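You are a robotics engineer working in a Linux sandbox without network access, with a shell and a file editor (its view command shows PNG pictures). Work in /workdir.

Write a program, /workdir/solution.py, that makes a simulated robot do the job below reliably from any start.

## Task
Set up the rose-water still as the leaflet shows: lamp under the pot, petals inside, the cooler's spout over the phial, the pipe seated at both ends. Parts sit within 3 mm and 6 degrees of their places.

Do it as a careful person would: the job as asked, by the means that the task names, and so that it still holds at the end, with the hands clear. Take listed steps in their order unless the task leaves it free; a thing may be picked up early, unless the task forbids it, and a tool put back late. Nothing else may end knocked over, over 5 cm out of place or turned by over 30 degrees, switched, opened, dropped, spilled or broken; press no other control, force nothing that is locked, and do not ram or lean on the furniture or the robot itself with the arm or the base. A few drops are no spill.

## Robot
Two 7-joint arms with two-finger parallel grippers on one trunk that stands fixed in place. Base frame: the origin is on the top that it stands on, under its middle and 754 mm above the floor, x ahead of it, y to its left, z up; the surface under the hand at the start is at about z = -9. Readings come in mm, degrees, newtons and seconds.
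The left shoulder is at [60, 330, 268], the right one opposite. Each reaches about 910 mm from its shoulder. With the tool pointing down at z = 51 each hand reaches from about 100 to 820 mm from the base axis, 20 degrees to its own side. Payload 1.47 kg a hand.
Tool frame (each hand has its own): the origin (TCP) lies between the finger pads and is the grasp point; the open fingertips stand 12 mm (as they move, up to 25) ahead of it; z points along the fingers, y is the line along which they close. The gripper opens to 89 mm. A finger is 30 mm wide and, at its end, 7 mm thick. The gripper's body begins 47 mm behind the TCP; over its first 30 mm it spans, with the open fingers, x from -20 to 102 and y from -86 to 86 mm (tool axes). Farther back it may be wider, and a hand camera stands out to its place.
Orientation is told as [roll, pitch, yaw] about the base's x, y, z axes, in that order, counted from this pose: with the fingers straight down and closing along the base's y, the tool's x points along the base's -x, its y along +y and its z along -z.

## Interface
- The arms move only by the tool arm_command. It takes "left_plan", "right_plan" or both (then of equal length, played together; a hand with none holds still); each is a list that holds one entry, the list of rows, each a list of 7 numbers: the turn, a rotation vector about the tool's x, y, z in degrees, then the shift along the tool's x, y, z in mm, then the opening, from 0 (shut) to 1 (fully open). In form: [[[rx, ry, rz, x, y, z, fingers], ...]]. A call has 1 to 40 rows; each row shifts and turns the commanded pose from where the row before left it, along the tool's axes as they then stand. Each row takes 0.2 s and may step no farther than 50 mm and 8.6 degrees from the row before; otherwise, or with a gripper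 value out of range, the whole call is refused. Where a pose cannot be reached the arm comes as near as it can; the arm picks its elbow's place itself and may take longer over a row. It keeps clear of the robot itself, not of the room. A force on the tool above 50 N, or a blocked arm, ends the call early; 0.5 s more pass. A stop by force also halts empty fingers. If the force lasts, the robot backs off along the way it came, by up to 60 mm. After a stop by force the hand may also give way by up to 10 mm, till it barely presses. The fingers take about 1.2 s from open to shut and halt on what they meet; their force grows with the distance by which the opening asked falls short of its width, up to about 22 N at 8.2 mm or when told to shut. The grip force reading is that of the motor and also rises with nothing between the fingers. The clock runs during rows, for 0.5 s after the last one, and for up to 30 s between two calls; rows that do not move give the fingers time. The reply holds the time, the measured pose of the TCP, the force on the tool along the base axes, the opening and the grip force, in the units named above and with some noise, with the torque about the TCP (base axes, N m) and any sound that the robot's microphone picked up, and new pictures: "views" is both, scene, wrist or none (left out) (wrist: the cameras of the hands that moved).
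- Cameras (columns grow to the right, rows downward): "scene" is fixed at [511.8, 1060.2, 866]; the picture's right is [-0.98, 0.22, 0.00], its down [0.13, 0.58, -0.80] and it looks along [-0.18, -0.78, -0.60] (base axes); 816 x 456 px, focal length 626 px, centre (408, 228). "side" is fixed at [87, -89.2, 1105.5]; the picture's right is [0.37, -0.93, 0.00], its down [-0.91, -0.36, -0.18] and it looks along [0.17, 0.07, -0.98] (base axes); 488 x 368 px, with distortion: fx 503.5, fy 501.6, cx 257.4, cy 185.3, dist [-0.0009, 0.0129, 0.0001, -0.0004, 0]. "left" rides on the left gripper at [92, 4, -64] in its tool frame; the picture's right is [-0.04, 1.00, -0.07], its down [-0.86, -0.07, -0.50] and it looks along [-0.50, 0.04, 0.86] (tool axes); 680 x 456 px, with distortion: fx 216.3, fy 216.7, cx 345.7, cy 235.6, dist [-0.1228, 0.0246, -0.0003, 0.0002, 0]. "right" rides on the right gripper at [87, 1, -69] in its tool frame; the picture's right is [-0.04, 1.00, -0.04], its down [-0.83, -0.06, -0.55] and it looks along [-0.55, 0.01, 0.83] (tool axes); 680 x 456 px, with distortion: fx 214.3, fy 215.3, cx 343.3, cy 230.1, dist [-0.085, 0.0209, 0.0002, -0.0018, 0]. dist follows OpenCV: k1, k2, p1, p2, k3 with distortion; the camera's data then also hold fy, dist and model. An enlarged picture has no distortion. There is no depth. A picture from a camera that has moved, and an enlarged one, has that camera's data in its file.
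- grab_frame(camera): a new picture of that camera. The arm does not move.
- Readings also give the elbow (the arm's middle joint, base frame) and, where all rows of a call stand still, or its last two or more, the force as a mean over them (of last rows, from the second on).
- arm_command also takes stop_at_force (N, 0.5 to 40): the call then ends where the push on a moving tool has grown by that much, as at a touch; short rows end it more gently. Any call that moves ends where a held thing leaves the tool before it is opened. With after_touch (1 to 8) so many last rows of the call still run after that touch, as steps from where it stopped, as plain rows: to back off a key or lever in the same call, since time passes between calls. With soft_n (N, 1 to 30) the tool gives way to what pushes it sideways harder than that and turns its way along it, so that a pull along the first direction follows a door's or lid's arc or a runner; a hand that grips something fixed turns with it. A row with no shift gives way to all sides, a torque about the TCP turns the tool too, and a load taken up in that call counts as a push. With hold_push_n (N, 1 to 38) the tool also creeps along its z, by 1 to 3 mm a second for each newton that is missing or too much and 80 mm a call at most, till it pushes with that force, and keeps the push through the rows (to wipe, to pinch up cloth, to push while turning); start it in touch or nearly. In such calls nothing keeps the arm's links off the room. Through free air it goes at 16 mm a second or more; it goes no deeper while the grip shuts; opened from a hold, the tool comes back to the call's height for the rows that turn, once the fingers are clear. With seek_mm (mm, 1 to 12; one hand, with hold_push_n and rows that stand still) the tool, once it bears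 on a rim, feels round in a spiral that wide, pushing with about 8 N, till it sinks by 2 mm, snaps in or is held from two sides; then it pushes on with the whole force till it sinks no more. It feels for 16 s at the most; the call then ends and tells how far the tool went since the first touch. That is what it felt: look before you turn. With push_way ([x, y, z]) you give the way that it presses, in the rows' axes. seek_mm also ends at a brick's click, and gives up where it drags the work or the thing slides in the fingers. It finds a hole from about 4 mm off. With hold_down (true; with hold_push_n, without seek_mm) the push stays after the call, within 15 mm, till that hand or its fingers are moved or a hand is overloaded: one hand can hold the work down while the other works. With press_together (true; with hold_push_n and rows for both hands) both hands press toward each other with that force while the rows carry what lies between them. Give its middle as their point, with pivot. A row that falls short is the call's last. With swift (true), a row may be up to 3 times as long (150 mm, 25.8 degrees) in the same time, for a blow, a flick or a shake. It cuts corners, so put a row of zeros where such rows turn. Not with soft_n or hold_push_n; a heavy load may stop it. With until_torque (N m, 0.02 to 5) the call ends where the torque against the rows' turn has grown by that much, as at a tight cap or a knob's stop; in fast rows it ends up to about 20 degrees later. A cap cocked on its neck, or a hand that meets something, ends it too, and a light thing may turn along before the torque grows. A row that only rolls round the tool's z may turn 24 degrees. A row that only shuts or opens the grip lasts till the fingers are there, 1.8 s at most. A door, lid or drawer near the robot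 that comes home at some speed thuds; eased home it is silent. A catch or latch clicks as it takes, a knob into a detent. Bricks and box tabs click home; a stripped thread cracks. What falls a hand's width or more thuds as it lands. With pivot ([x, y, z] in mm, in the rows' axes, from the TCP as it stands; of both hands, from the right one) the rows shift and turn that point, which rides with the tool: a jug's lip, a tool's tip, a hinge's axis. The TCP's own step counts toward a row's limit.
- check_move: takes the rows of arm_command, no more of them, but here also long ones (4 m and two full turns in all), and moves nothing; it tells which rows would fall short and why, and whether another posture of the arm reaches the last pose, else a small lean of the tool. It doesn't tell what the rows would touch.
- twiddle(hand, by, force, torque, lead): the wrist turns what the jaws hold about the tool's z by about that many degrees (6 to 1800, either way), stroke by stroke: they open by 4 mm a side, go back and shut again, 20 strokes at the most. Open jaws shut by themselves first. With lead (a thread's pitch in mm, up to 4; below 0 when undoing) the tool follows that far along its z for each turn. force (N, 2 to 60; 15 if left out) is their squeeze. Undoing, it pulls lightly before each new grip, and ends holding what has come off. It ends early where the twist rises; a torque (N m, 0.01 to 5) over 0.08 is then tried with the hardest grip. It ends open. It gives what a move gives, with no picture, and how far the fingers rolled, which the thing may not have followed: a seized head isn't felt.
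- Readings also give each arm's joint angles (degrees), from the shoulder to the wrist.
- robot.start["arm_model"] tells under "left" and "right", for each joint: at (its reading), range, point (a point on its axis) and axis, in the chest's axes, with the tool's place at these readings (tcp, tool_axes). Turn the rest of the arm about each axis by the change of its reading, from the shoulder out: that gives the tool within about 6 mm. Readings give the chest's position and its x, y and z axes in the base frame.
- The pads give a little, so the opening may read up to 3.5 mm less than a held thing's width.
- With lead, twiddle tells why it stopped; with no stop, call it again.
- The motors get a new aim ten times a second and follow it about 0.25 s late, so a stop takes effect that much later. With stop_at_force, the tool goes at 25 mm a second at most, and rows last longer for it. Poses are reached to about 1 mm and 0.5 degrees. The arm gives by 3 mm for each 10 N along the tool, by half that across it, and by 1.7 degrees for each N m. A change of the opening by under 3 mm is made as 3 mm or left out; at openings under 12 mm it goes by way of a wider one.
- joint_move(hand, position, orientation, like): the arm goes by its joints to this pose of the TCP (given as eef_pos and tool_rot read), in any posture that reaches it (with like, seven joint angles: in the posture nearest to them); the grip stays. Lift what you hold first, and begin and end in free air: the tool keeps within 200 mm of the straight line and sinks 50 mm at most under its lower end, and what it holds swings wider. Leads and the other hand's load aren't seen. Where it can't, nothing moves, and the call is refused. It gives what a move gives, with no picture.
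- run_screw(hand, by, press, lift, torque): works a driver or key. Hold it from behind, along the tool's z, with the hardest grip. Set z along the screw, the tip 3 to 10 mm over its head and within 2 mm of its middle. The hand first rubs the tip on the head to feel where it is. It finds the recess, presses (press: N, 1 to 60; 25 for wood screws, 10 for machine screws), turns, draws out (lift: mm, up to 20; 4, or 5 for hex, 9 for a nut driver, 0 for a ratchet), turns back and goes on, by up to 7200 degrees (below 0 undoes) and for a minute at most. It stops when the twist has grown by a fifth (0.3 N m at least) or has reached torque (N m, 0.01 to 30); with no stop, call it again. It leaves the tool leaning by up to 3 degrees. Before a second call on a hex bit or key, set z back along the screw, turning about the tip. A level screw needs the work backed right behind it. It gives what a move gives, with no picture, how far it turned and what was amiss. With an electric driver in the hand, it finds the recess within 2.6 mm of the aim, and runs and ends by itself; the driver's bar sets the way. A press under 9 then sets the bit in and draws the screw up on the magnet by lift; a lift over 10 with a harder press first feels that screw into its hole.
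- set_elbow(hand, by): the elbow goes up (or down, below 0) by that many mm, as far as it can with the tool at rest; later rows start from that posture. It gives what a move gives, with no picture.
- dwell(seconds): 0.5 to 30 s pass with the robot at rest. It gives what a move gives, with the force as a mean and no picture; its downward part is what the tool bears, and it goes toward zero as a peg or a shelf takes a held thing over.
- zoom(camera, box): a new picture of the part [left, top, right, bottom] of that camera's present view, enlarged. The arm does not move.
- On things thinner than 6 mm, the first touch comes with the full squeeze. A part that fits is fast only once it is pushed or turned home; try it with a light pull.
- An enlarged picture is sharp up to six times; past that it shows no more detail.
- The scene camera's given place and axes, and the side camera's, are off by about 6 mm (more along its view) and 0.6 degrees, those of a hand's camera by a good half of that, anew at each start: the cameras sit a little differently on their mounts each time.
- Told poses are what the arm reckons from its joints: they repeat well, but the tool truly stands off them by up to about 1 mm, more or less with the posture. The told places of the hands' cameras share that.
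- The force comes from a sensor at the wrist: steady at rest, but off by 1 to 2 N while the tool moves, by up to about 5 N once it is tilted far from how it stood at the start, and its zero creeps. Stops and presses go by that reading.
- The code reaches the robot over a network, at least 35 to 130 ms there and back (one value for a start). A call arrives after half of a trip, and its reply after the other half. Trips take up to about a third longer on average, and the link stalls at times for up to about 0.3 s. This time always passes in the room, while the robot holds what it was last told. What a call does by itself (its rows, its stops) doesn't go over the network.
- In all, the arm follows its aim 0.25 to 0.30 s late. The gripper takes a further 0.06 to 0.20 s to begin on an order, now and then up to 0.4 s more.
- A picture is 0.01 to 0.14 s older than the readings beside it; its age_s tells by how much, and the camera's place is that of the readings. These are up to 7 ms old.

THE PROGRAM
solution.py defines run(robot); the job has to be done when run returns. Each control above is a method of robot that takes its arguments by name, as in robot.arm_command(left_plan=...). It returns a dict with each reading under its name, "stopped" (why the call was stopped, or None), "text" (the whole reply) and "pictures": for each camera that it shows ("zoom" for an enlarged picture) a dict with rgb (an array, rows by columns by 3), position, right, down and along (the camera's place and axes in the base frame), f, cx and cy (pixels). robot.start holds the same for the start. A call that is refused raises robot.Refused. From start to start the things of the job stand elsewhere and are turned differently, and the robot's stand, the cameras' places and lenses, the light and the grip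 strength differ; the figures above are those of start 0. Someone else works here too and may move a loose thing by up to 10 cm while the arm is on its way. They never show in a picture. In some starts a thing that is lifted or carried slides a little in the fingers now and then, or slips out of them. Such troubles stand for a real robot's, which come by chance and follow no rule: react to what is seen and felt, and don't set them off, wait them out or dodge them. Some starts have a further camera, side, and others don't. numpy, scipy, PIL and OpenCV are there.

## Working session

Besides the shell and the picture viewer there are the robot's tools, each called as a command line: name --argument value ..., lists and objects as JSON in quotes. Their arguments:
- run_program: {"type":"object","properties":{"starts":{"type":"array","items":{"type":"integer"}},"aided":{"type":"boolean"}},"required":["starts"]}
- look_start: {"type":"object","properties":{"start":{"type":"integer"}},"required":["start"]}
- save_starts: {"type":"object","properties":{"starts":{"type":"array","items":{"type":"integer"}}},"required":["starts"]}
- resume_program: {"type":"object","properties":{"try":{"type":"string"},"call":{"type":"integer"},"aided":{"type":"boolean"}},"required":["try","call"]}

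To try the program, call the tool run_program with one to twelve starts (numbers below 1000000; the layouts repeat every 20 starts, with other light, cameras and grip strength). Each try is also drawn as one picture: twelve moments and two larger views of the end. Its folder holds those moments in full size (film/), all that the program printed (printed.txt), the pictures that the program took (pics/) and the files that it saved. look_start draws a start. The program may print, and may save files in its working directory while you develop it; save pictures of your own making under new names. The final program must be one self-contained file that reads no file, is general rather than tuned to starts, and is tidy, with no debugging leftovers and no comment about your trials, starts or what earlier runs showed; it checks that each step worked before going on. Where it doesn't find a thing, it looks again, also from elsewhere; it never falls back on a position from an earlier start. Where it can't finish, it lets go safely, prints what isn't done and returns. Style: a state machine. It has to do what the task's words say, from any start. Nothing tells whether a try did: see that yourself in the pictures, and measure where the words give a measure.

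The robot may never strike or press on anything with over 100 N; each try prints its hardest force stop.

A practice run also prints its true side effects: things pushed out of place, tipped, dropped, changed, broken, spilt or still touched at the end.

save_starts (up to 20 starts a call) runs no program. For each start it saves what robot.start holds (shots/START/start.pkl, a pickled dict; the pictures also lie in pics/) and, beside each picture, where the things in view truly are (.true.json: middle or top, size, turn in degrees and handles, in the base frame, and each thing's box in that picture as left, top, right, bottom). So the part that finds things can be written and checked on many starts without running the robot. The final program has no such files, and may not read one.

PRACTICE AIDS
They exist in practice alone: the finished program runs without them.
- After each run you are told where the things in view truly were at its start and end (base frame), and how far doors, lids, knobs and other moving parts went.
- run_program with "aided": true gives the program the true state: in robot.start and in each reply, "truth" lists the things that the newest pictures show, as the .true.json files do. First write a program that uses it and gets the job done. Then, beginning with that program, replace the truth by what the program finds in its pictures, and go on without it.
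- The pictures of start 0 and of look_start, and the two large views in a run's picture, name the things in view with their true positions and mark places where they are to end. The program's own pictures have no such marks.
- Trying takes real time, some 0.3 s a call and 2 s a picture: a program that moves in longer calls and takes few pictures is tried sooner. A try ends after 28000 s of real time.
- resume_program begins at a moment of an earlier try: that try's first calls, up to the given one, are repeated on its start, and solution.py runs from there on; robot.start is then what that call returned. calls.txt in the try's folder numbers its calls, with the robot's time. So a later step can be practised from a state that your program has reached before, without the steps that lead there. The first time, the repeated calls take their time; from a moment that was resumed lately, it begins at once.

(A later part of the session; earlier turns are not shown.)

```bash
cd /workdir && ls && wc -l src/*.py dev.py && cat src/h_job.py
```

```text
base.py
build.sh
dev.py
dims.json
dims.py
fitdims.py
fitdims2.py
jm.py
kin.py
lib.py
mos.py
pics
rect.py
rep.sh
runs
sf.py
shots
solution.py
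src
start0
sub.py
tl.py
w
  120 src/a_geom.py
  146 src/b_shape.py
  144 src/c_parts.py
   40 src/c_robot.py
  142 src/d_view.py
  178 src/e_find.py
  156 src/f_arm.py
  169 src/g_plan.py
  562 src/h_job.py
  106 dev.py
 1763 total


# ---------------------------------------------------------------- the job

NOMINAL_SCALE = 0.95
GLIMPSED, LIKELY, RECOGNISED = 0.3, 0.45, 0.6     # how much of an outline has to match
LEAFLET_ORDER = ("lamp", "phial", "pot", "basket", "dome", "cooler", "pipe")
SEARCH_ORDER = ("stand", "pot", "cooler", "dome", "phial", "basket", "lamp", "pipe")
SWEEPS = ((310, (210, 250)), (400, (300, 330)), (250, (260, 300)))    # distance ahead, half of what is framed
SLIDES = [(0, (1, 0.4, 1, 0.6, 1, 1.5), 4), (0, (4, 0.4, 4, 0.6, 7, 1.5), 14),      # in the hand: sag, spread, reach
          *((sag, (5, 3, 4, 4, 8, 3), 16) for sag in (8, 16, 24))]
PECKS = ((0, 0), (-1.3, 0), (1.3, 0), (-0.7, 1.2), (-0.7, -1.2), (-2.4, 0), (2.4, 0))     # toward and across the camera
SEATED_MM = 2.5
MOST_VISITS = 10                                  # to any one state for any one part


class State(Enum):
    PREPARE = auto()
    SURVEY = auto()
    CHOOSE = auto()
    LOCATE = auto()
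    APPROACH = auto()
    GRASP = auto()
    CARRY = auto()
    SEAT = auto()
    SET_ASIDE = auto()
    PUT_DOWN = auto()
    CHECK = auto()
    INSPECT = auto()
    RECOVER = auto()
    FINISH = auto()
    DONE = auto()


class Job:
    """The state machine: each state is a method that returns the next state or raises a Setback."""

    def __init__(self, robot):
        self.arms = [Arm(robot, "left"), Arm(robot, "right")]
        self.mishaps = (Setback, robot.Refused)
        self.kinds = {kind.name: kind.scaled(NOMINAL_SCALE) for kind in still_kinds()}
        self.things = {}          # where each thing was last seen, unless it is lost or in the hand
        self.ruled_out = {name: [] for name in self.kinds}
        self.sweeps = cycle(SWEEPS)
        self.random = np.random.default_rng(0)
        self.table = 0.0
        self.placed = set()
        self.visits = Counter()
        self.parked = set()
        self.name, self.arm = "stand", self.arms[0]       # the part in turn and the arm at work
        self.grasp, self.width = None, 0.0                # the tool's pose on that part, and its width there
        self.load = None                                  # the part as it sits in the hand
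        self.resting_places = []                          # where it could be set down
        self.direct = True                                # whether it goes straight to its seat

    def run(self):
        state = State.PREPARE
        while state is not State.DONE:
            self.visits[self.name, state] += 1
            if self.visits[self.name, state] > MOST_VISITS:
                state = State.FINISH
            try:
                state = getattr(self, "do_" + state.name.lower())()
            except self.mishaps as problem:
                print(f"{self.name}: {problem}")
                state = State.RECOVER

    # ---- what is known

    @property
    def kind(self):
        return self.kinds[self.name]

    @property
    def setbacks(self):
        return self.visits[self.name, State.RECOVER]

    @property
    def missing(self):
        return [name for name in SEARCH_ORDER if name not in self.things and name not in self.placed]

    @property
    def waiting(self):
        return [name for name in LEAFLET_ORDER if name not in self.placed]

    @property
    def built(self):
        return ["stand"] + [name for name in LEAFLET_ORDER if name in self.placed]

    @property
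    def holding(self):
        return self.load is not None and self.arm.width > 4

    @property
    def other_arm(self):
        return self.arms[self.arm is self.arms[0]]

    def others(self, name=None):
        return [thing for other, thing in self.things.items() if other != name]

    def room(self, without=None):
        return Room(self.others(without), self.arms, self.table)

    def seat_of(self, name):
        """Where a part belongs, going by the things that it rests on."""
        kind = self.kinds[name]
        carriers = [self.things[carrier] for carrier in kind.rests_on]
        if len(carriers) == 1:
            return carriers[0].pose @ Pose(t=kind.seat - carriers[0].kind.seat)
        high, low = (c.pose((kind.seat - c.kind.seat) * Z + kind.entry * Z) for c in carriers)
        along = unit(low - high)
        across = unit(np.cross(Z, along))
        return Pose(np.c_[along, across, np.cross(along, across)], (high + low) / 2 - kind.entry * Z)

    def seated(self, name, slack=0.0):
        thing = self.things[name]
        if not all(carrier in self.things for carrier in thing.kind.rests_on):
            return False
        off = self.seat_of(name).inv @ thing.pose
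        middle = thing.kind.shape.skin[:, 2].max() / 2 * Z
        angle = off.tilt if thing.kind.round else norm(turn_vector(off.R))
        return norm(off(middle) - middle) < SEATED_MM + slack and angle < thing.kind.askew + 3 * slack

    # ---- moving

    def overhead(self, arm, tool):
        """The pose at travelling height above a tool pose, moved in or out if it has to be."""
        top = tool.shifted(max(self.room().travel_height - tool.t[2], 0) * Z)
        out = (top.t - arm.shoulder) * (1, 1, 0)
        tops = [top.shifted(unit(out) * np.sign(400 - norm(out)) * shift) for shift in range(0, 121, 20)]
        return next((pose for pose in tops if arm.posture(pose)[1] < 4), top)

    def rise(self, arm):
        tool, top = arm.tool, self.overhead(arm, arm.tool)
        if top.t[2] > tool.t[2] + 3:
            arm.move([tool.shifted(min(70, top.t[2] - tool.t[2]) * way_out(tool)), top])

    def park(self, arm):
        if arm not in self.parked:
            self.rise(arm)
            away = rz(72 * arm.side)
            if arm.swing(Pose(away @ rz(180) @ FINGERS_DOWN, arm.shoulder + 400 * away @ X + 130 * Z)):
                self.parked.add(arm)

    def travel(self, arm, tool):
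        """Brings an empty hand over everything to a pose, with the other arm out of the way."""
        self.arm = arm
        self.park(self.other_arm)
        self.parked.discard(arm)
        self.rise(arm)
        top = self.overhead(arm, tool)
        if not arm.swing(top):
            return False
        if norm(top.t - tool.t) > 1:
            descent = [tool.shifted(min(50, top.t[2] - tool.t[2]) * Z), tool]
            if not arm.can_follow(descent):
                return False
            arm.move(descent)
        return True

    def carry_over(self, tool, ceiling=np.inf):
        """Carries the load to just above a tool pose, if it can end under the ceiling."""
        routes = (route[:-1] for route in self.room().routes(self.arm, self.load, tool))
        route = next((route for route in routes if route[-1].t[2] < ceiling and self.arm.can_follow(route)), None)
        if route:
            self.arm.move(route, step=30)
        return bool(route)

    def let_go(self):
        self.arm.set_opening(self.arm.width + 2 * RELEASE_GAP + 1)
        self.things[self.name], self.load = Thing(self.kind, self.arm.tool @ self.load.pose), None
        self.arm.move([self.arm.tool.shifted(20 * way_out(self.arm.tool))], step=8)
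        self.arm.move([self.arm.tool.shifted(45 * way_out(self.arm.tool))])

    # ---- looking

    def views_of(self, points, margin=0.0):
        """Two views of some points from well apart; after setbacks, from elsewhere than before."""
        room, middle = self.room(), (points.min(0) + points.max(0)) / 2
        frame = points + margin * unit(points - middle)
        options, views = [], []
        for arm, offset in product(self.arms, np.vstack([r * spokes(12) for r in (80, 140, 200)])):
            tool = arm.viewpoint(middle, offset, room.travel_height)
            cost = room.view_cost(arm, tool)
            if cost < np.inf:
                whim = self.random.uniform(0, 2 * min(self.setbacks, 4))
                options.append((cost + ((norm(offset) - 140) / 50) ** 2 + whim, arm, tool))

        def rating(option):
            cost, arm, tool = option
            sight = tool(arm.mount.t) - middle
            breadth = np.ptp(points @ unit(np.cross(sight, Z))) / norm(np.ptp(points[:, :2], axis=0))
            parallax = angle_between(sight, views[0].camera.t - middle) if views else 50
            return cost - 4 * breadth + (max(0, 50 - parallax) / 10) ** 2 + (arm is not self.arm) * (1 + 4 * len(views))

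        while len(views) < 2:
            require(options, "no hand gets a view of it")
            options.sort(key=rating)
            _, arm, tool = options.pop(0)
            if self.travel(arm, tool):
                views.append(arm.look(frame))
        return views

    def find(self, name, views, area, enough, level=-np.inf, ruled_out=()):
        """Searches among the area's points for a part upright, leaning, then lying, till it is found well enough."""
        def ground(step):
            spots = grid(area.min(0), area.max(0), step) + (self.table + 0.6 * BOARD_THICKNESS) * Z
            spots = spots[Delaunay(area[:, :2]).find_simplex(spots[:, :2]) >= 0]
            for thing in self.others():
                for _, corner in thing.kind.shape.boxes:
                    spots[(np.abs(thing.pose.inv(spots)) < corner).all(1), 2] = self.table + corner[2]
            return np.maximum(spots, (-np.inf, -np.inf, level))

        kind, best = self.kinds[name], (None, 0.0)
        for stances in ([np.eye(3)], ry([14]) if kind.round else [], kind.lying):
            if len(stances) and best[1] < enough:
                found = search(kind, stances, views, self.others(name), ground, ruled_out)
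                best = max(best, found, key=lambda pair: pair[1])
        return best

    def pin_down(self, thing):
        """Looks from close by at where a part is thought to be; keeps its exact pose or forgets it."""
        name = thing.kind.name
        self.things[name] = thing
        views, others = self.views_of(thing.points, margin=30), self.others(name)
        best = refine(thing, views, others, (3, 3, 3, 4, 4, 4), 10)
        for level in [-np.inf] + [z for z in [thing.points[:, 2].min()] if z > self.table + 25]:
            if best[1] < 0.8:
                found = self.find(name, views, thing.middle + 55 * spokes(8), 0.75, level)
                best = max(best, found, key=lambda pair: pair[1])
        thing, score = best
        if thing.kind.spout and score >= LIKELY:
            thing, shown = with_spout(thing, views, others)
            thing, score = refine(thing, views, others, (1, 1, 1, 1, 1, 2), 4) if shown >= LIKELY else (thing, 0)
        self.things[name] = thing
        if score < RECOGNISED:
            del self.things[name]
        return views

    def set_stand(self, pose):
        """Notes where the stand is, or that it is lost, along with the parts that are seated on it."""
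        for name in self.built:
            self.things.pop(name, None)
            if pose:
                self.things[name] = Thing(self.kinds[name], pose @ Pose(t=self.kinds[name].seat))

    def measure_stand(self, seen):
        """Finds the stand's exact pose, and with it the table's height and the size of the whole kit."""
        self.set_stand(Pose(rz(heading(seen.pose.R[:, 0])), seen.pose.t))
        stand, growth = self.things["stand"], 0.025 * (not self.placed)
        x, quality = match(stand, self.views_of(stand.points), self.others("stand"), (3, 3, 5, 0.1, 0.1, 1.5, growth), 12)
        if quality >= RECOGNISED:
            self.kinds = {name: kind.scaled(1 + x[6]) for name, kind in self.kinds.items()}
            self.table = nudged(stand, x).t[2]
        self.set_stand(nudged(stand, x) if quality >= RECOGNISED else None)

    def update(self, name, views, spread, reach):
        """Fits a known thing to new views; tells whether it is still there."""
        if name == "stand":
            spread = np.multiply(spread, (1, 1, 1, 0.1, 0.1, 0.5))
        thing, quality = refine(self.things[name], views, self.others(name), spread, reach, self.load)
        if quality >= LIKELY:
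            self.things[name] = thing
        return quality >= LIKELY

    def look_around(self):
        """A wide view, in which the loose things in plain sight have to be where they were."""
        view = self.arm.look()
        for name in self.waiting:
            thing, others = self.things[name], self.others(name)
            if norm(thing.middle - view.camera.t) < 450 and in_plain_view(thing, [view], others) > 0.8:
                if refine(thing, [view], others, (3, 3, 3, 4, 4, 4), 8)[1] < LIKELY:
                    del self.things[name]
        require(not self.missing, f"no longer where last seen: {', '.join(self.missing)}")
        return view

    def post_lookout(self, goal):
        """Brings the other hand to where it sees the seat broadside and leaves the way to the goal open."""
        lookout, room, seat, options = self.other_arm, self.room(), self.seat_of(self.name), []
        for way, distance in product(spokes(24), (330, 400)):
            tool = lookout.viewpoint(seat(20 * Z), way * distance, room.travel_height + 20, head_on=True)
            crowding = np.exp((300 - norm(np.linspace(self.arm.shoulder, seat.t, 9) - tool.t).min()) / 60)
            options.append((room.view_cost(lookout, tool) + 7 * (way @ seat.R[:, 0]) ** 2 + crowding, tool))
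        self.parked.discard(lookout)
        options.sort(key=lambda option: option[0])
        require(any(lookout.swing(tool) and self.arm.can_follow([goal]) for cost, tool in options if cost < np.inf),
                "the other hand gets no view")

    def lookout_view(self):
        """The other hand's view of the load in the holding hand's frame, lined up on the parts below."""
        carriers = [self.things[name] for name in self.kind.rests_on]
        view = self.other_arm.look(np.vstack([self.arm.tool(self.load.points)] + [c.points for c in carriers]))
        shifts, qualities = zip(*(match(c, [view], self.others(c.kind.name), (3, 3, 3), 10) for c in carriers))
        require(min(qualities) >= LIKELY, "the other hand does not make out the seat")
        return view.relative_to(self.arm.tool.shifted(np.mean(shifts, axis=0)[:3]))

    def look_at_load(self, over_seat=False):
        """Measures how the part sits in the hand, however far it has slid; tells whether that can be seen.

        The hand's own camera sees the pipe edge-on, so that one takes the other hand's view too.
        """
        require(self.holding, "it has left the hand")
        if self.kind.flat and not over_seat:
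            return True
        view = self.arm.look(self.arm.tool(self.load.points))
        views = [view.relative_to(view.tool)] + ([self.lookout_view()] if self.kind.flat else [])
        others = [Thing(thing.kind, view.tool.inv @ thing.pose) for thing in self.others()]
        best, best_quality = None, LIKELY
        for slide, spread, reach in SLIDES:
            slid = Thing(self.kind, self.load.pose.shifted(-slide * Z @ view.tool.R))
            if not slide or best_quality < 0.7:
                load, quality = refine(slid, views, others, spread, reach)
                if quality > best_quality + 0.03:
                    best, best_quality = load, quality
        self.load = best or self.load
        return best is not None

    def look_at_seat(self, radius=115):
        points = np.vstack([self.things[name].points for name in self.kind.rests_on])
        return self.arm.look(points[norm(points - self.seat_of(self.name).t) < radius])

    def free_spots(self, view):
        """Bare, even places for the part in turn, the handiest first."""
        thing = self.things[self.name]
        spots = grid((200, -480), (WORK_DEPTH - 40, 480), 15) + (self.table + BOARD_THICKNESS / 2) * Z
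        space = cKDTree(self.room(self.name).things[:, :2]).query(spots[:, :2])[0] - thing.radius
        disc = spots[:, None] + np.vstack([r * spokes(24) for r in np.linspace(8, 40, 4)])
        unevenness = sum(np.ptp(c[view.lookup(disc)], axis=1) for c in view.colours[:2])
        cost = (0.5 * norm(spots - thing.middle) + 0.6 * norm(spots - self.seat_of(self.name).t)
                - 2 * np.minimum(space, 70) - 0.5 * spots[:, 0] + 500 * unevenness)
        usable = (space > 20) & (unevenness < 0.25) & view.shows(disc.reshape(-1, 3)).reshape(len(spots), -1).all(1)
        chosen = []
        for spot in spots[usable][np.argsort(cost[usable])]:
            if len(chosen) < 4 and all(norm(spot - other) > 70 for other in chosen):
                chosen.append(spot)
        return chosen

    # ---- states

    def do_prepare(self):
        """Calibrates each hand's camera on its own fingers."""
        for arm in self.arms + self.arms:
            self.park(arm)
        for arm in self.arms:
            views = []
            for y, opening in ((60, 30), (200, 60), (340, FULL_OPENING)):
                spot = np.array([380 - 15 * self.setbacks, y * arm.side, 0])
                self.travel(arm, arm.viewpoint(spot, 0 * X, 360))
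                arm.set_opening(opening)
                views.append(arm.look(arm.tool(pads_shape(arm.width).edges[:, :3])))
            mount, quality = fit_mount(arm.told_mount, views)
            require(quality >= RECOGNISED, f"the {arm.name} camera does not make out its fingers")
            arm.mount = mount
        return State.SURVEY

    def do_survey(self):
        """Sweeps the table with the hand cameras for the missing things, from elsewhere each time."""
        (x, half), views = next(self.sweeps), []
        for arm, y in product(sorted(self.arms, key=lambda arm: arm is not self.arm), (130, 380)):
            middle = np.array([x, y * arm.side, self.table + 30])
            if self.travel(arm, arm.viewpoint(middle, 40 * X, max(360, self.room().travel_height))):
                views.append(arm.look(middle + grid(np.negative(half), half, 100)))
        area = np.vstack([table_top(views, self.table) + 30 * way for way in spokes(4)] + [grid(*WORK_AREA * (1, 0.6), 99)])
        for name in self.missing:
            thing, score = self.find(name, views, area, LIKELY, ruled_out=self.ruled_out[name])
            if score >= GLIMPSED and name == "stand":
                self.measure_stand(thing)
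            elif score >= RECOGNISED:
                self.things[name] = thing
            elif score >= GLIMPSED:
                self.pin_down(thing)
            require("stand" in self.things, "cannot find the stand")
            self.ruled_out[name] = self.ruled_out[name][-2:] + [thing.middle] if thing and name in self.missing else []
        if self.name in self.missing:
            self.pin_down(Thing(self.kind, self.seat_of(self.name)))
        require(not self.missing, f"cannot find: {', '.join(self.missing)}")
        return State.CHOOSE

    def do_choose(self):
        self.name = self.waiting[0] if self.waiting else "stand"
        if self.missing:
            return State.SURVEY
        return State.LOCATE if self.waiting else State.INSPECT

    def do_locate(self):
        """Measures the part in turn, which may be in its seat already."""
        views = self.pin_down(self.things[self.name])
        require(self.name in self.things, "it is no longer where it was")
        if self.seated(self.name, slack=6):
            for name in self.kind.rests_on:
                require(self.update(name, views, (2, 2, 2, 1, 1, 1), 8), f"the {name} is not where it was")
        if self.seated(self.name):
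            self.placed.add(self.name)
            return State.CHOOSE
        require(self.kind.covered_by not in self.placed, f"it is out of place under the {self.kind.covered_by}")
        self.resting_places = resting_places(self.things[self.name], self.free_spots(self.look_around()), self.arms)
        return State.APPROACH

    def do_approach(self):
        """Hovers over a grasp that serves the seat too, or else one that brings the part somewhere handier."""
        thing, room, seat = self.things[self.name], self.room(self.name), self.seat_of(self.name)
        for goal, arms in product([seat] + self.resting_places, (self.arms, self.arms[:1], self.arms[1:])):
            for _, arm, self.grasp, self.width in room.picks(arms, thing, goal)[:5]:
                tool = thing.pose @ self.grasp
                lift = thing.points[:, 2].max() + 35 - lowest(gripper_boxes(self.width), tool)
                if self.travel(arm, tool.shifted(lift * way_out(tool))) and arm.can_follow([tool]):
                    self.direct = goal is seat
                    self.resting_places = [goal] * (not self.direct) + self.resting_places + [thing.pose]
                    return State.GRASP
        raise Setback("no hand can take it where it is")

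    def do_grasp(self):
        arm = self.arm

        def aim(expected, leeway):
            there = self.update(self.name, [arm.look(self.things[self.name].points)], (2, 2, 1, 1, 1, 1.5), 8)
            tool = self.things[self.name].pose @ self.grasp
            require(there and norm(tool.t - expected.t) < leeway, "it has moved")
            return tool

        arm.set_opening(self.width + 2 * GRASP_GAP)
        self.look_around()
        tool = aim(self.things[self.name].pose @ self.grasp, 5)
        arm.move([tool.shifted(norm(arm.tool.t - tool.t) * way_out(tool)), tool], step=5, stop_at_force=6)
        arm.move([aim(arm.tool, 4)], step=2, stop_at_force=6)
        arm.set_opening(0)
        require(abs(arm.width - self.width) < 5, "the fingers missed it")
        self.load = Thing(self.kind, arm.tool.inv @ self.things.pop(self.name).pose)
        arm.move([arm.tool.shifted(25 * Z)], step=6)
        if not self.look_at_load() or norm(self.load.pose(self.grasp.t)) > 8:
            return State.PUT_DOWN
        return State.CARRY if self.direct else State.SET_ASIDE

    def do_carry(self):
        """Brings the part over its seat, and measures the seat from beside it and from there."""
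        arm, room, views = self.arm, self.room(), []
        self.park(self.other_arm)
        for cost, tool in room.placings(arm, self.load, self.width, self.seat_of(self.name))[:8]:
            if any(map(arm.can_follow, room.routes(arm, self.load, tool))):
                break
        else:
            return State.SET_ASIDE
        for offset in (50 * Y, -50 * Y) if self.kind.flat else (-65 * X,):
            beside = tool.shifted(rz(facing(tool)) @ offset)
            if room.crowding(arm, beside) < cost + 4 and self.carry_over(beside, ceiling=tool.t[2] + 150):
                views.append(self.look_at_seat())
        require(self.carry_over(tool), "the hand does not get over the seat")
        views.append(self.look_at_seat())
        for name in self.kind.rests_on:
            self.direct = self.update(name, views, (1.5, 1.5, 1.5, 1, 1, 1), 6)
            require(self.direct, f"the {name} is not where it was")
        if self.kind.flat:
            self.post_lookout(tool)
        return State.SEAT

    def do_seat(self):
        """Lowers the part in stages and lets go; where it lands on the seat's rim, it tries a little to one side."""
        arm, seat = self.arm, self.seat_of(self.name)
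        up, hover = seat.R[:, 2], self.kind.entry + 11

        def above(height, aside=(0, 0)):
            tool = tool_for(self.load.pose, seat, arm.tool.R if self.kind.round else None)
            return tool.shifted(height * up + rz(facing(tool))[:, :2] @ aside)

        def height():
            return (arm.tool(self.load.pose.t) - seat.t) @ up

        def look():
            require(self.look_at_load(over_seat=True), "cannot see how it sits in the hand")
            require(norm(turn_vector(arm.tool.R.T @ above(0).R)) < 12, "it has turned in the hand")

        look()
        arm.move([above(max(height(), hover)), above(hover)], step=5, stop_at_force=5)
        for aside in PECKS:
            look()
            if not self.kind.flat:
                self.update(*self.kind.rests_on, [self.look_at_seat(60)], (0.6, 0.6, 0.2, 0, 0, 0), 3)
                seat = self.seat_of(self.name)
            for gap in (7, 3):
                arm.move([above(self.kind.entry + gap, aside)], step=2, stop_at_force=4)
            arm.follow([above(-7, aside)], step=1.5, stop_at_force=self.kind.push)
            require(self.holding, "it has left the hand")
            if height() < 2.2:
                require(height() > -5, "it has missed its seat")
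                self.let_go()
                return State.CHECK
            arm.move([arm.tool.shifted(max(hover - height(), 0) * up)], step=4)
        raise Setback("it does not sink into its seat")

    def do_set_aside(self):
        """Carries the part over the first resting place that the hand gets to."""
        for place in self.resting_places:
            for _, tool in self.room().placings(self.arm, self.load, self.width, place)[:6]:
                if self.carry_over(tool) and self.arm.can_follow([tool]):
                    return State.PUT_DOWN
        raise Setback("the hand does not get to a free place")

    def do_put_down(self):
        """Lowers the part straight down till it bears on something, and lets go."""
        arm = self.arm
        on_table = arm.tool.shifted((self.table - arm.tool(self.load.points)[:, 2].min()) * Z)
        require(arm.follow([on_table.shifted(20 * Z)], step=5, stop_at_force=5)
                or arm.follow([on_table.shifted(-8 * Z)], step=1.5, stop_at_force=5), "it finds no ground")
        self.let_go()
        return State.INSPECT

    def do_check(self):
        """A look from where the hand has drawn back to; in doubt, or if its turn matters, it is located afresh."""
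        thing = self.things[self.name]
        view = self.arm.look(np.vstack([thing.points, thing.middle + 60 * spokes(8)]))
        require(self.update(self.name, [view], (1.5, 1.5, 1.5, 2, 2, 2), 6) and self.seated(self.name),
                "it does not seem to sit in its place")
        if thing.kind.spout:
            return State.LOCATE
        self.placed.add(self.name)
        return State.CHOOSE

    def do_inspect(self):
        """Looks over what is built so far, and takes off the list what is not in its place."""
        if "stand" in self.missing:
            return State.CHOOSE
        views = self.views_of(np.vstack([self.things[name].points for name in self.built]))
        in_sight = [name for name in self.built[1:] if in_plain_view(self.things[name], views, self.others(name)) > 0.5]
        found = [name for name in ["stand"] + in_sight if self.update(name, views, (2, 2, 2, 2, 2, 2), 8)]
        if "stand" not in found:
            self.set_stand(None)
            raise Setback("the stand is not where it was")
        for name in reversed(in_sight):
            if not (self.seated(name, slack=0.5) if name in found else self.kinds[name].covered_by in self.placed):
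                self.placed.remove(name)
        return State.CHOOSE if self.waiting else State.FINISH

    def do_recover(self):
        """Lifts a part that is still held and tries again; otherwise frees the hand and looks at what happened."""
        arm = self.arm
        if self.holding:
            arm.move([arm.tool.shifted(np.clip(self.room().travel_height - arm.tool.t[2], 0, 25) * Z)], step=6)
            return State.CARRY if self.look_at_load() and self.direct else State.SET_ASIDE
        if self.load:
            fallen, seat = Thing(self.kind, arm.tool @ self.load.pose), self.seat_of(self.name)
            below = fallen.pose.shifted((self.table + BOARD_THICKNESS - fallen.points[:, 2].min()) * Z)
            self.things[self.name] = Thing(self.kind, seat if norm((below.t - seat.t)[:2]) < 30 else below)
            self.load = None
        arm.set_opening(max(arm.opening, arm.width + 2 * RELEASE_GAP))
        self.rise(arm)
        return State.PREPARE if any(arm.mount is arm.told_mount for arm in self.arms) else State.INSPECT

    def do_finish(self):
        """Puts down what is still held, clears the hands and tells what is left undone."""
        for step in (self.do_set_aside, self.do_put_down):
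            with suppress(*self.mishaps):
                if self.holding:
                    step()
        for arm in self.arms:
            with suppress(*self.mishaps):
                self.park(arm)
        print(f"Not done, not in place: {', '.join(self.waiting)}." if self.waiting else "The still is set up.")
        return State.DONE


def run(robot):
    Job(robot).run()
```

```bash
cd /workdir && cat src/g_plan.py src/f_arm.py
```

```text
# ---------------------------------------------------------------- planning

BOARD_THICKNESS = 8.0
CARRY_HEIGHT = 45.0       # of a load above the table, which clears the holders on the boards
GRASP_GAP, RELEASE_GAP = 8.0, 4.0
LEANS = (0, 10, 18, 26, 35, 45, 60, 75, 90, 120)
MAST_FOOT_TOP = np.array([-10.0, 0, 130])


def hand_boxes(width):
    return np.concatenate([gripper_boxes(min(width, FULL_OPENING)), HAND_BOXES])


def way_out(tool):
    """The direction nearest to straight up in which the pads slide off what lies between them."""
    closing = tool.R[:, 1]
    return unit(Z - closing[2] * closing) if abs(closing[2]) < 0.7 else -tool.R[:, 2]


def grasps(thing, lean):
    """Tool poses in the part's axes that clasp one of its grips at that lean, with the width and a cost."""
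    kind, up = thing.kind, thing.pose.R[2]
    if kind.flat:
        turns = [rx(roll) @ rz(spin) for roll in (0, 90, -90) for spin in (0, 180)]
    else:
        turns = rz(heading(up) + np.arange(0, 360, 15))
    for (rank, (height, reach, width)), spun, sign in product(enumerate(kind.grips), turns, {lean, -lean}):
        R = spun @ ry(sign) @ FINGERS_DOWN
        if up @ R[:, 2] > -0.4 or abs(up @ R[:, 1]) > 0.35:
            continue
        across = np.linspace(-10, 10, 9)
        depth = np.full(len(across), 20.0)
        above_floor = thing.pose(height * Z)[2] - thing.points[:, 2].min() - 0.8
        for normal, room in ((R[2], reach), (up @ R, above_floor)):
            corner = PAD_HALF_WIDTH * abs(normal[0]) + across * normal[0] + (width / 2 + PAD_THICKNESS) * abs(normal[1])
            if normal[2] < -0.3:
                depth = np.minimum(depth, (room - corner) / -normal[2])
        hold = np.minimum(depth, PAD_HALF_WIDTH - np.abs(across))
        best = np.argmax(hold - 0.1 * np.abs(across))
        if hold[best] > 2.5:
            contact = across[best] * X + (tip_reach(width) - depth[best]) * Z
            yield Pose(R, height * Z - R @ contact), width, 2 * rank + (lean / 12) ** 2 + 10 * abs(R[2, 1])


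def tool_for(load, goal, near):
    """The tool pose that puts the load at the goal; a part whose spin is free keeps the tool near `near`."""
    if near is None:
        return goal @ load.inv
    R = turn_onto(near @ load.R[:, 2], goal.R[:, 2]) @ near
    return Pose(R, goal.t - R @ load.t)


def facing(tool):
    """The heading of the hand's camera side."""
    return heading(tool.R[:, 0] + np.cross(Z, tool.R[:, 1]))


def resting_places(thing, spots, arms):
    """Poses on the spots: upright, or else lying as the thing does, with its top toward the nearer arm."""
    places = [Pose(t=spot) for spot in spots if not thing.kind.flat]
    for spot in spots if thing.pose.tilt > 30 else []:
        inward = min((arm.shoulder - spot for arm in arms), key=norm)
        turned = thing.pose.turned(rz(heading(inward) - heading(thing.pose.R[:, 2])), thing.middle)
        places.append(turned.shifted(spot - np.r_[thing.middle[:2], thing.points[:, 2].min()]))
    return places


class Room:
    """What a hand has to keep clear of, and the grasps, placings and routes that do so."""

    def __init__(self, things, arms, table):
        self.table, self.arms = table, arms
        self.things = np.vstack([thing.points for thing in things] + [table * Z])
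        posts = [MAST_FOOT_TOP + r * spokes(30) for r in (30, 58)]
        posts += [arm.shoulder + 62 * spokes(30) + z * Z for arm in arms for z in (-160, -40, 80, 200)]
        beyond = grid((0, -700), (200, 700), 14)     # the leaflet leans back behind the parts
        for y in np.unique(beyond[:, 1]):
            row = beyond[:, 1] == y
            front = self.things[np.abs(self.things[:, 1] - y) < 120, 0].max(initial=WORK_DEPTH)
            beyond[row] += front * X + (table + 1.4 * beyond[row, :1]) * Z
        self.points = np.vstack([self.things, beyond] + posts)
        self.travel_height = max(table + 250, self.things[:, 2].max() + 85)

    def near(self, tool):
        return self.points[norm((self.points - tool(-60 * Z))[:, :2]) < 220]

    def cost(self, arm, tool, width):
        """How awkward it is to stand at the pose and to leave it; infinite where it cannot be done."""
        up, boxes = way_out(tool), hand_boxes(width)
        joints, strain = arm.posture(tool)
        if joints is None or lowest(HAND_BOXES, tool) < self.table + BOARD_THICKNESS + 8:
            return np.inf
        points = self.near(tool)
        tightness = next((penalty for margin, penalty in ((9, 0), (5, 0.7), (2.5, 2.5), (1, 6))
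                          if headroom(boxes, tool, points, margin, up) >= 0), np.inf)
        forearm = np.linspace(*arm.skeleton(joints)[1:], 8)
        if tightness == np.inf or norm(self.things[::4, None] - forearm).min() < 70:
            return np.inf
        strain = max([strain] + [arm.posture(tool.shifted(rise * up))[1] for rise in (45, 90)])
        return tightness + strain + self.crowding(arm, tool)

    def crowding(self, arm, tool):
        """A cost for coming near the other arm's shoulder."""
        rival = next(other.shoulder for other in self.arms if other is not arm)
        return (max(0, 260 - norm((tool([0 * Z, 40 * X, -FLANGE_TO_TCP * Z]) - rival)[:, :2]).min()) / 25) ** 2

    def view_cost(self, arm, tool):
        """The same for a viewpoint, which is best near the arm and has to stay well in front of the mast."""
        if min(tool.t[0], tool(-FLANGE_TO_TCP * Z)[0]) < 120:
            return np.inf
        return self.cost(arm, tool, FULL_OPENING) + (norm(tool.t - arm.shoulder) / 400) ** 2

    def placings(self, arm, load, width, goal):
        """Costs and tool poses that put a load (a thing in the tool's frame) at the goal, best first."""
        spins = rz(np.arange(0, 360, 15)) @ goal.R @ load.pose.R.T if self.spin_is_free(load.kind, goal) else [None]
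        tools = [tool_for(load.pose, goal, near) for near in spins]
        rated = [(self.cost(arm, tool, width + 2 * RELEASE_GAP), tool) for tool in tools]
        return sorted((pair for pair in rated if pair[0] < np.inf), key=lambda pair: pair[0])

    def spin_is_free(self, kind, goal):
        """A round part may stand turned any way, and so may any part that is only stood on the table."""
        return goal.tilt < 20 and (kind.round or not kind.flat and goal.t[2] < self.table + 2 * BOARD_THICKNESS)

    def picks(self, arms, thing, goal):
        """Costs, arms, grasps and widths by which a thing gets to its goal, best first."""
        found, at_goal, any_spin = [], {}, self.spin_is_free(thing.kind, goal)
        for lean, arm in product(LEANS, arms):
            if sum(cost < (lean / 12) ** 2 + 1 for cost, *_ in found) > 5:
                break
            for grasp, width, cost in grasps(thing, lean):
                tool, opening = thing.pose @ grasp, width + 2 * GRASP_GAP
                cost += self.cost(arm, tool, opening) + (norm(thing.middle - arm.shoulder) / 400) ** 2
                if cost == np.inf or headroom(hand_boxes(opening), tool, thing.points, 0.2, way_out(tool)) < 0:
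                    continue
                key = (arm, width, round(grasp.R[2, 0], 2), round(grasp.t[2]), any_spin or grasp.R.round(2).tobytes())
                if key not in at_goal:
                    placings = self.placings(arm, Thing(thing.kind, grasp.inv), width, goal)
                    at_goal[key] = placings[0][0] if placings else np.inf
                if at_goal[key] < np.inf:
                    found.append((cost + at_goal[key], arm, grasp, width))
        return sorted(found, key=lambda pick: pick[0])

    def routes(self, arm, load, goal):
        """Ways to carry a load round the shoulder to a tool pose, just high enough; the lowest first."""
        start, skin = arm.tool, load.kind.shape.skin
        load_box, boxes = np.array([[skin.min(0), skin.max(0)]]), hand_boxes(arm.width)
        (r0, a0), (r1, a1) = ((norm(d[:2]), heading(d)) for d in (start.t - arm.shoulder, goal.t - arm.shoulder))
        yaw = a1 - a0 + wrap(facing(goal) - a1) - wrap(facing(start) - a0)
        rest = turn_vector((rz(yaw) @ start.R).T @ goal.R)
        count = int(np.clip(max(norm(goal.t - start.t) / 22, abs(yaw) / 10, norm(rest) / 8), 3, 32))
        found = []
        for bulge in (0, 50, 110, -50):
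            shares = np.linspace(0, 1, count)
            radii = r0 + shares * (r1 - r0) + bulge * np.sqrt(np.abs(np.sin(np.pi * shares)))
            level = [Pose(rz(yaw * s) @ start.R @ turn(rest * s), arm.shoulder * (1, 1, 0) + rz(a0 + s * (a1 - a0)) @ X * r)
                     for s, r in zip(shares, radii)]
            need = np.array([-min(headroom(boxes, tool, self.near(tool), 14),
                                  headroom(load_box, tool @ load.pose, self.near(tool), 12),
                                  min(tool(load.points)[:, 2].min(), lowest(boxes, tool)) - self.table - CARRY_HEIGHT)
                             for tool in level])
            need = np.r_[start.t[2], need, goal.t[2]]
            need = np.max([need[:-2], need[1:-1], need[2:]], axis=0)
            heights = np.minimum(np.maximum.accumulate(need), np.maximum.accumulate(need[::-1])[::-1])
            route = [tool.shifted(z * Z) for tool, z in zip(level, heights)] + [goal]
            strain = max(min(arm.posture(tool)[1], 20) for tool in route)
            found.append((heights.mean() + 0.1 * abs(bulge) + 10 * strain, route))
        return [route for _, route in sorted(found, key=lambda pair: pair[0])]


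# ---------------------------------------------------------------- one arm

class Setback(Exception):
    """A step did not go as it should."""


def require(condition, problem):
    if not condition:
        raise Setback(problem)


class Arm:
    """Readings, kinematics, moves and camera of one arm."""

    def __init__(self, robot, name):
        self.robot, self.name = robot, name
        model = robot.start["arm_model"][name]
        self.shoulder = np.array(model["point"][1]) + robot.start["chest position"]
        self.side = np.sign(self.shoulder[1])
        self.signs = np.resize([-self.side, 1], 7)
        self.limits = np.array(model["range"], float)
        self.note(robot.start)
        self.opening = self.width
        picture = robot.start["pictures"][name]
        self.lens = View(picture, camera_pose(picture), self.tool, self.width)
        self.mount = self.told_mount = self.tool.inv @ self.lens.camera

    def note(self, reply, goal=None):
        """Takes in a reply. Rows count from the commanded pose, round which the measured one wanders."""
        def reading(key):
            return np.array(reply[f"{self.name}_{key}"], float)

        turned = Rotation.from_euler("xyz", reading("tool_rot"), degrees=True).as_matrix()
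        self.tool = self.commanded = Pose(turned @ FINGERS_DOWN, reading("eef_pos"))
        self.joints, self.width, self.force = reading("joint angles"), float(reading("width")), reading("force")
        if goal and not reply["stopped"]:
            miss = goal.inv @ self.tool
            if norm(miss.t) < 3 and norm(turn_vector(miss.R)) < 1.5:
                self.commanded = goal @ Pose(turn(0.35 * turn_vector(miss.R)), 0.35 * miss.t)
        return reply["stopped"]

    def skeleton(self, joints):
        """Elbow, start of the forearm and wrist at these joint angles."""
        q = np.moveaxis(joints * self.signs, -1, 0)
        upper = rz(q[0]) @ ry(q[1]) @ rz(q[2])
        elbow, fore = self.shoulder + upper @ UPPER_ARM, upper @ ry(q[3])
        return elbow, elbow + fore @ (FOREARM * X), elbow + fore @ FOREARM

    def postures(self, tool):
        """Joint angles that reach a tool pose, solved in closed form for each angle of the last joint."""
        j7 = np.tile(np.arange(-170, 171, 2.0), 2)
        hand = tool.R @ rz(-j7 - 180)
        span = tool(-FLANGE_TO_TCP * Z) - hand @ WRIST - self.shoulder
        upper, fore = norm(UPPER_ARM), norm(FOREARM)
        in_hand = np.einsum("nij,ni->nj", hand, span)
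        with np.errstate(invalid="ignore"):
            j4 = np.degrees(np.arccos((dot(span, span) - upper ** 2 - fore ** 2) / (2 * upper * fore))
                            + np.arcsin(UPPER_ARM[0] / upper) - np.arcsin(FOREARM[0] / fore))
            in_forearm = FOREARM + ry(-j4) @ UPPER_ARM
            bend = np.repeat([1, -1], len(j7) // 2) * np.arccos(in_forearm[:, 2] / norm(in_hand[:, ::2]))
        j6 = np.degrees(np.arctan2(-in_hand[:, 0], in_hand[:, 2]) + bend)
        j5 = heading(in_forearm.T) - heading(np.einsum("nij,nj->in", ry(j6), in_hand))
        root = hand @ ry(-j6) @ rz(-j5) @ ry(-j4)
        j1, j3 = heading(root[:, :, 2].T), wrap(180 - heading(root[:, 2].T))
        j2 = np.degrees(np.arccos(np.clip(root[:, 2, 2], -1, 1)))
        flip = np.abs(j3) > 90
        joints = np.c_[wrap(j1 + 180 * flip), j2 * (1 - 2 * flip), wrap(j3 + 180 * flip), j4, wrap(j5), wrap(j6), j7]
        return (joints * self.signs)[self.leeway(joints).min(-1) > 2]

    def leeway(self, joints):
        return np.minimum(joints - self.limits[:, 0], self.limits[:, 1] - joints)

    def posture(self, tool):
        """The easiest elbow-up posture for a tool pose and its strain, or None and infinity."""
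        joints = self.postures(tool)
        elbow, _, wrist = self.skeleton(joints)
        swivel = 90 - angle_between(np.cross(elbow - self.shoulder, wrist - self.shoulder), Z)
        strain = ((swivel / 15) ** 2 + ((joints[:, 2::2] / (60, 70, 130)) ** 2).sum(1)
                  + (np.maximum(0, self.shoulder[2] + 80 - elbow[:, 2]) / 30) ** 2
                  + (np.maximum(0, 12 - self.leeway(joints)) ** 2).sum(1) / 25)
        if not len(joints) or strain.min() > 6:
            return None, np.inf
        return joints[strain.argmin()], strain.min()

    def rows(self, poses, step, opening):
        rows, here = [], self.commanded
        for pose in poses:
            twist, shift = turn_vector(here.R.T @ pose.R), pose.t - here.t
            count = int(max(norm(shift) / step, norm(twist) / max(step / 5, 2))) + 1
            rows += [np.r_[twist / count, shift / count @ here.R @ turn(twist * k / count),
                           np.clip(opening / FULL_OPENING, 0, 1)].tolist() for k in range(count)]
            here = pose
        return rows

    def follow(self, poses, step=35.0, **options):
        """Moves along straight lines through the poses; tells why it was stopped, if it was."""
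        rows = self.rows(list(poses) + [poses[-1]], step, self.opening)
        for first in range(0, len(rows), 40):
            plan = {f"{self.name}_plan": [rows[first:first + 40]]}
            stopped = self.note(self.robot.arm_command(**plan, **options), poses[-1])
            if stopped:
                return stopped
        return None

    def move(self, poses, **options):
        stopped = self.follow(poses, **options)
        require(not stopped, f"the move was {stopped}")

    def can_follow(self, poses):
        rows = self.rows(poses, 400.0, self.opening)
        try:
            return "fall short" not in self.robot.check_move(**{self.name + "_plan": [rows]})["text"]
        except self.robot.Refused:
            return False

    def swing(self, tool):
        """Goes to a pose by the joints, in its easiest posture; tells whether it got there."""
        joints, _ = self.posture(tool)
        if joints is None:
            return False
        angles = Rotation.from_matrix(tool.R @ FINGERS_DOWN).as_euler("xyz", degrees=True)
        try:
            self.note(self.robot.joint_move(hand=self.name, position=tool.t.tolist(),
                                            orientation=angles.tolist(), like=joints.tolist()))
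        except self.robot.Refused:
            return False
        self.note(self.robot.dwell(seconds=0.5))
        return norm(self.tool.t - tool.t) < 5

    def set_opening(self, opening):
        self.opening = opening
        self.follow([self.commanded] * 2)

    def look(self, points=None):
        """A picture, enlarged on the given points as far as the camera sees them."""
        size = self.lens.size
        low, high = np.zeros(2), size.astype(float)
        if points is not None:
            local = (self.tool @ self.mount).inv(points)
            slopes = np.clip(local[:, :2] / np.maximum(local[:, 2:], 1.0), -1.6, 1.6)
            pixels = np.clip(self.lens.pixels(np.c_[slopes, np.ones(len(slopes))]), low, high)
            half = size * np.clip((np.ptp(pixels, axis=0) / size).max() * 0.55 + 0.025, 1 / 12, 0.5)
            middle = np.clip((pixels.min(0) + pixels.max(0)) / 2, half, size - half)
            low, high = middle - half, middle + half
        picture = self.robot.zoom(camera=self.name, box=[round(v) for v in (*low, *high)])["pictures"]["zoom"]
        tool = camera_pose(picture) @ self.told_mount.inv
        return View(picture, tool @ self.mount, tool, self.width)

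    def viewpoint(self, target, offset, height, head_on=False):
        """The tool pose at that height whose camera, offset sideways, has the target ahead of the fingers."""
        azimuth = heading(offset if head_on else target + offset - self.shoulder)
        slant = np.degrees(np.arctan2(offset @ rz(azimuth) @ X, height + 85 - target[2]))
        R = rz(azimuth + 180) @ ry(15 - slant) @ FINGERS_DOWN
        return Pose(R, (target + offset - R @ self.mount.t) * (1, 1, 0) + height * Z)
```

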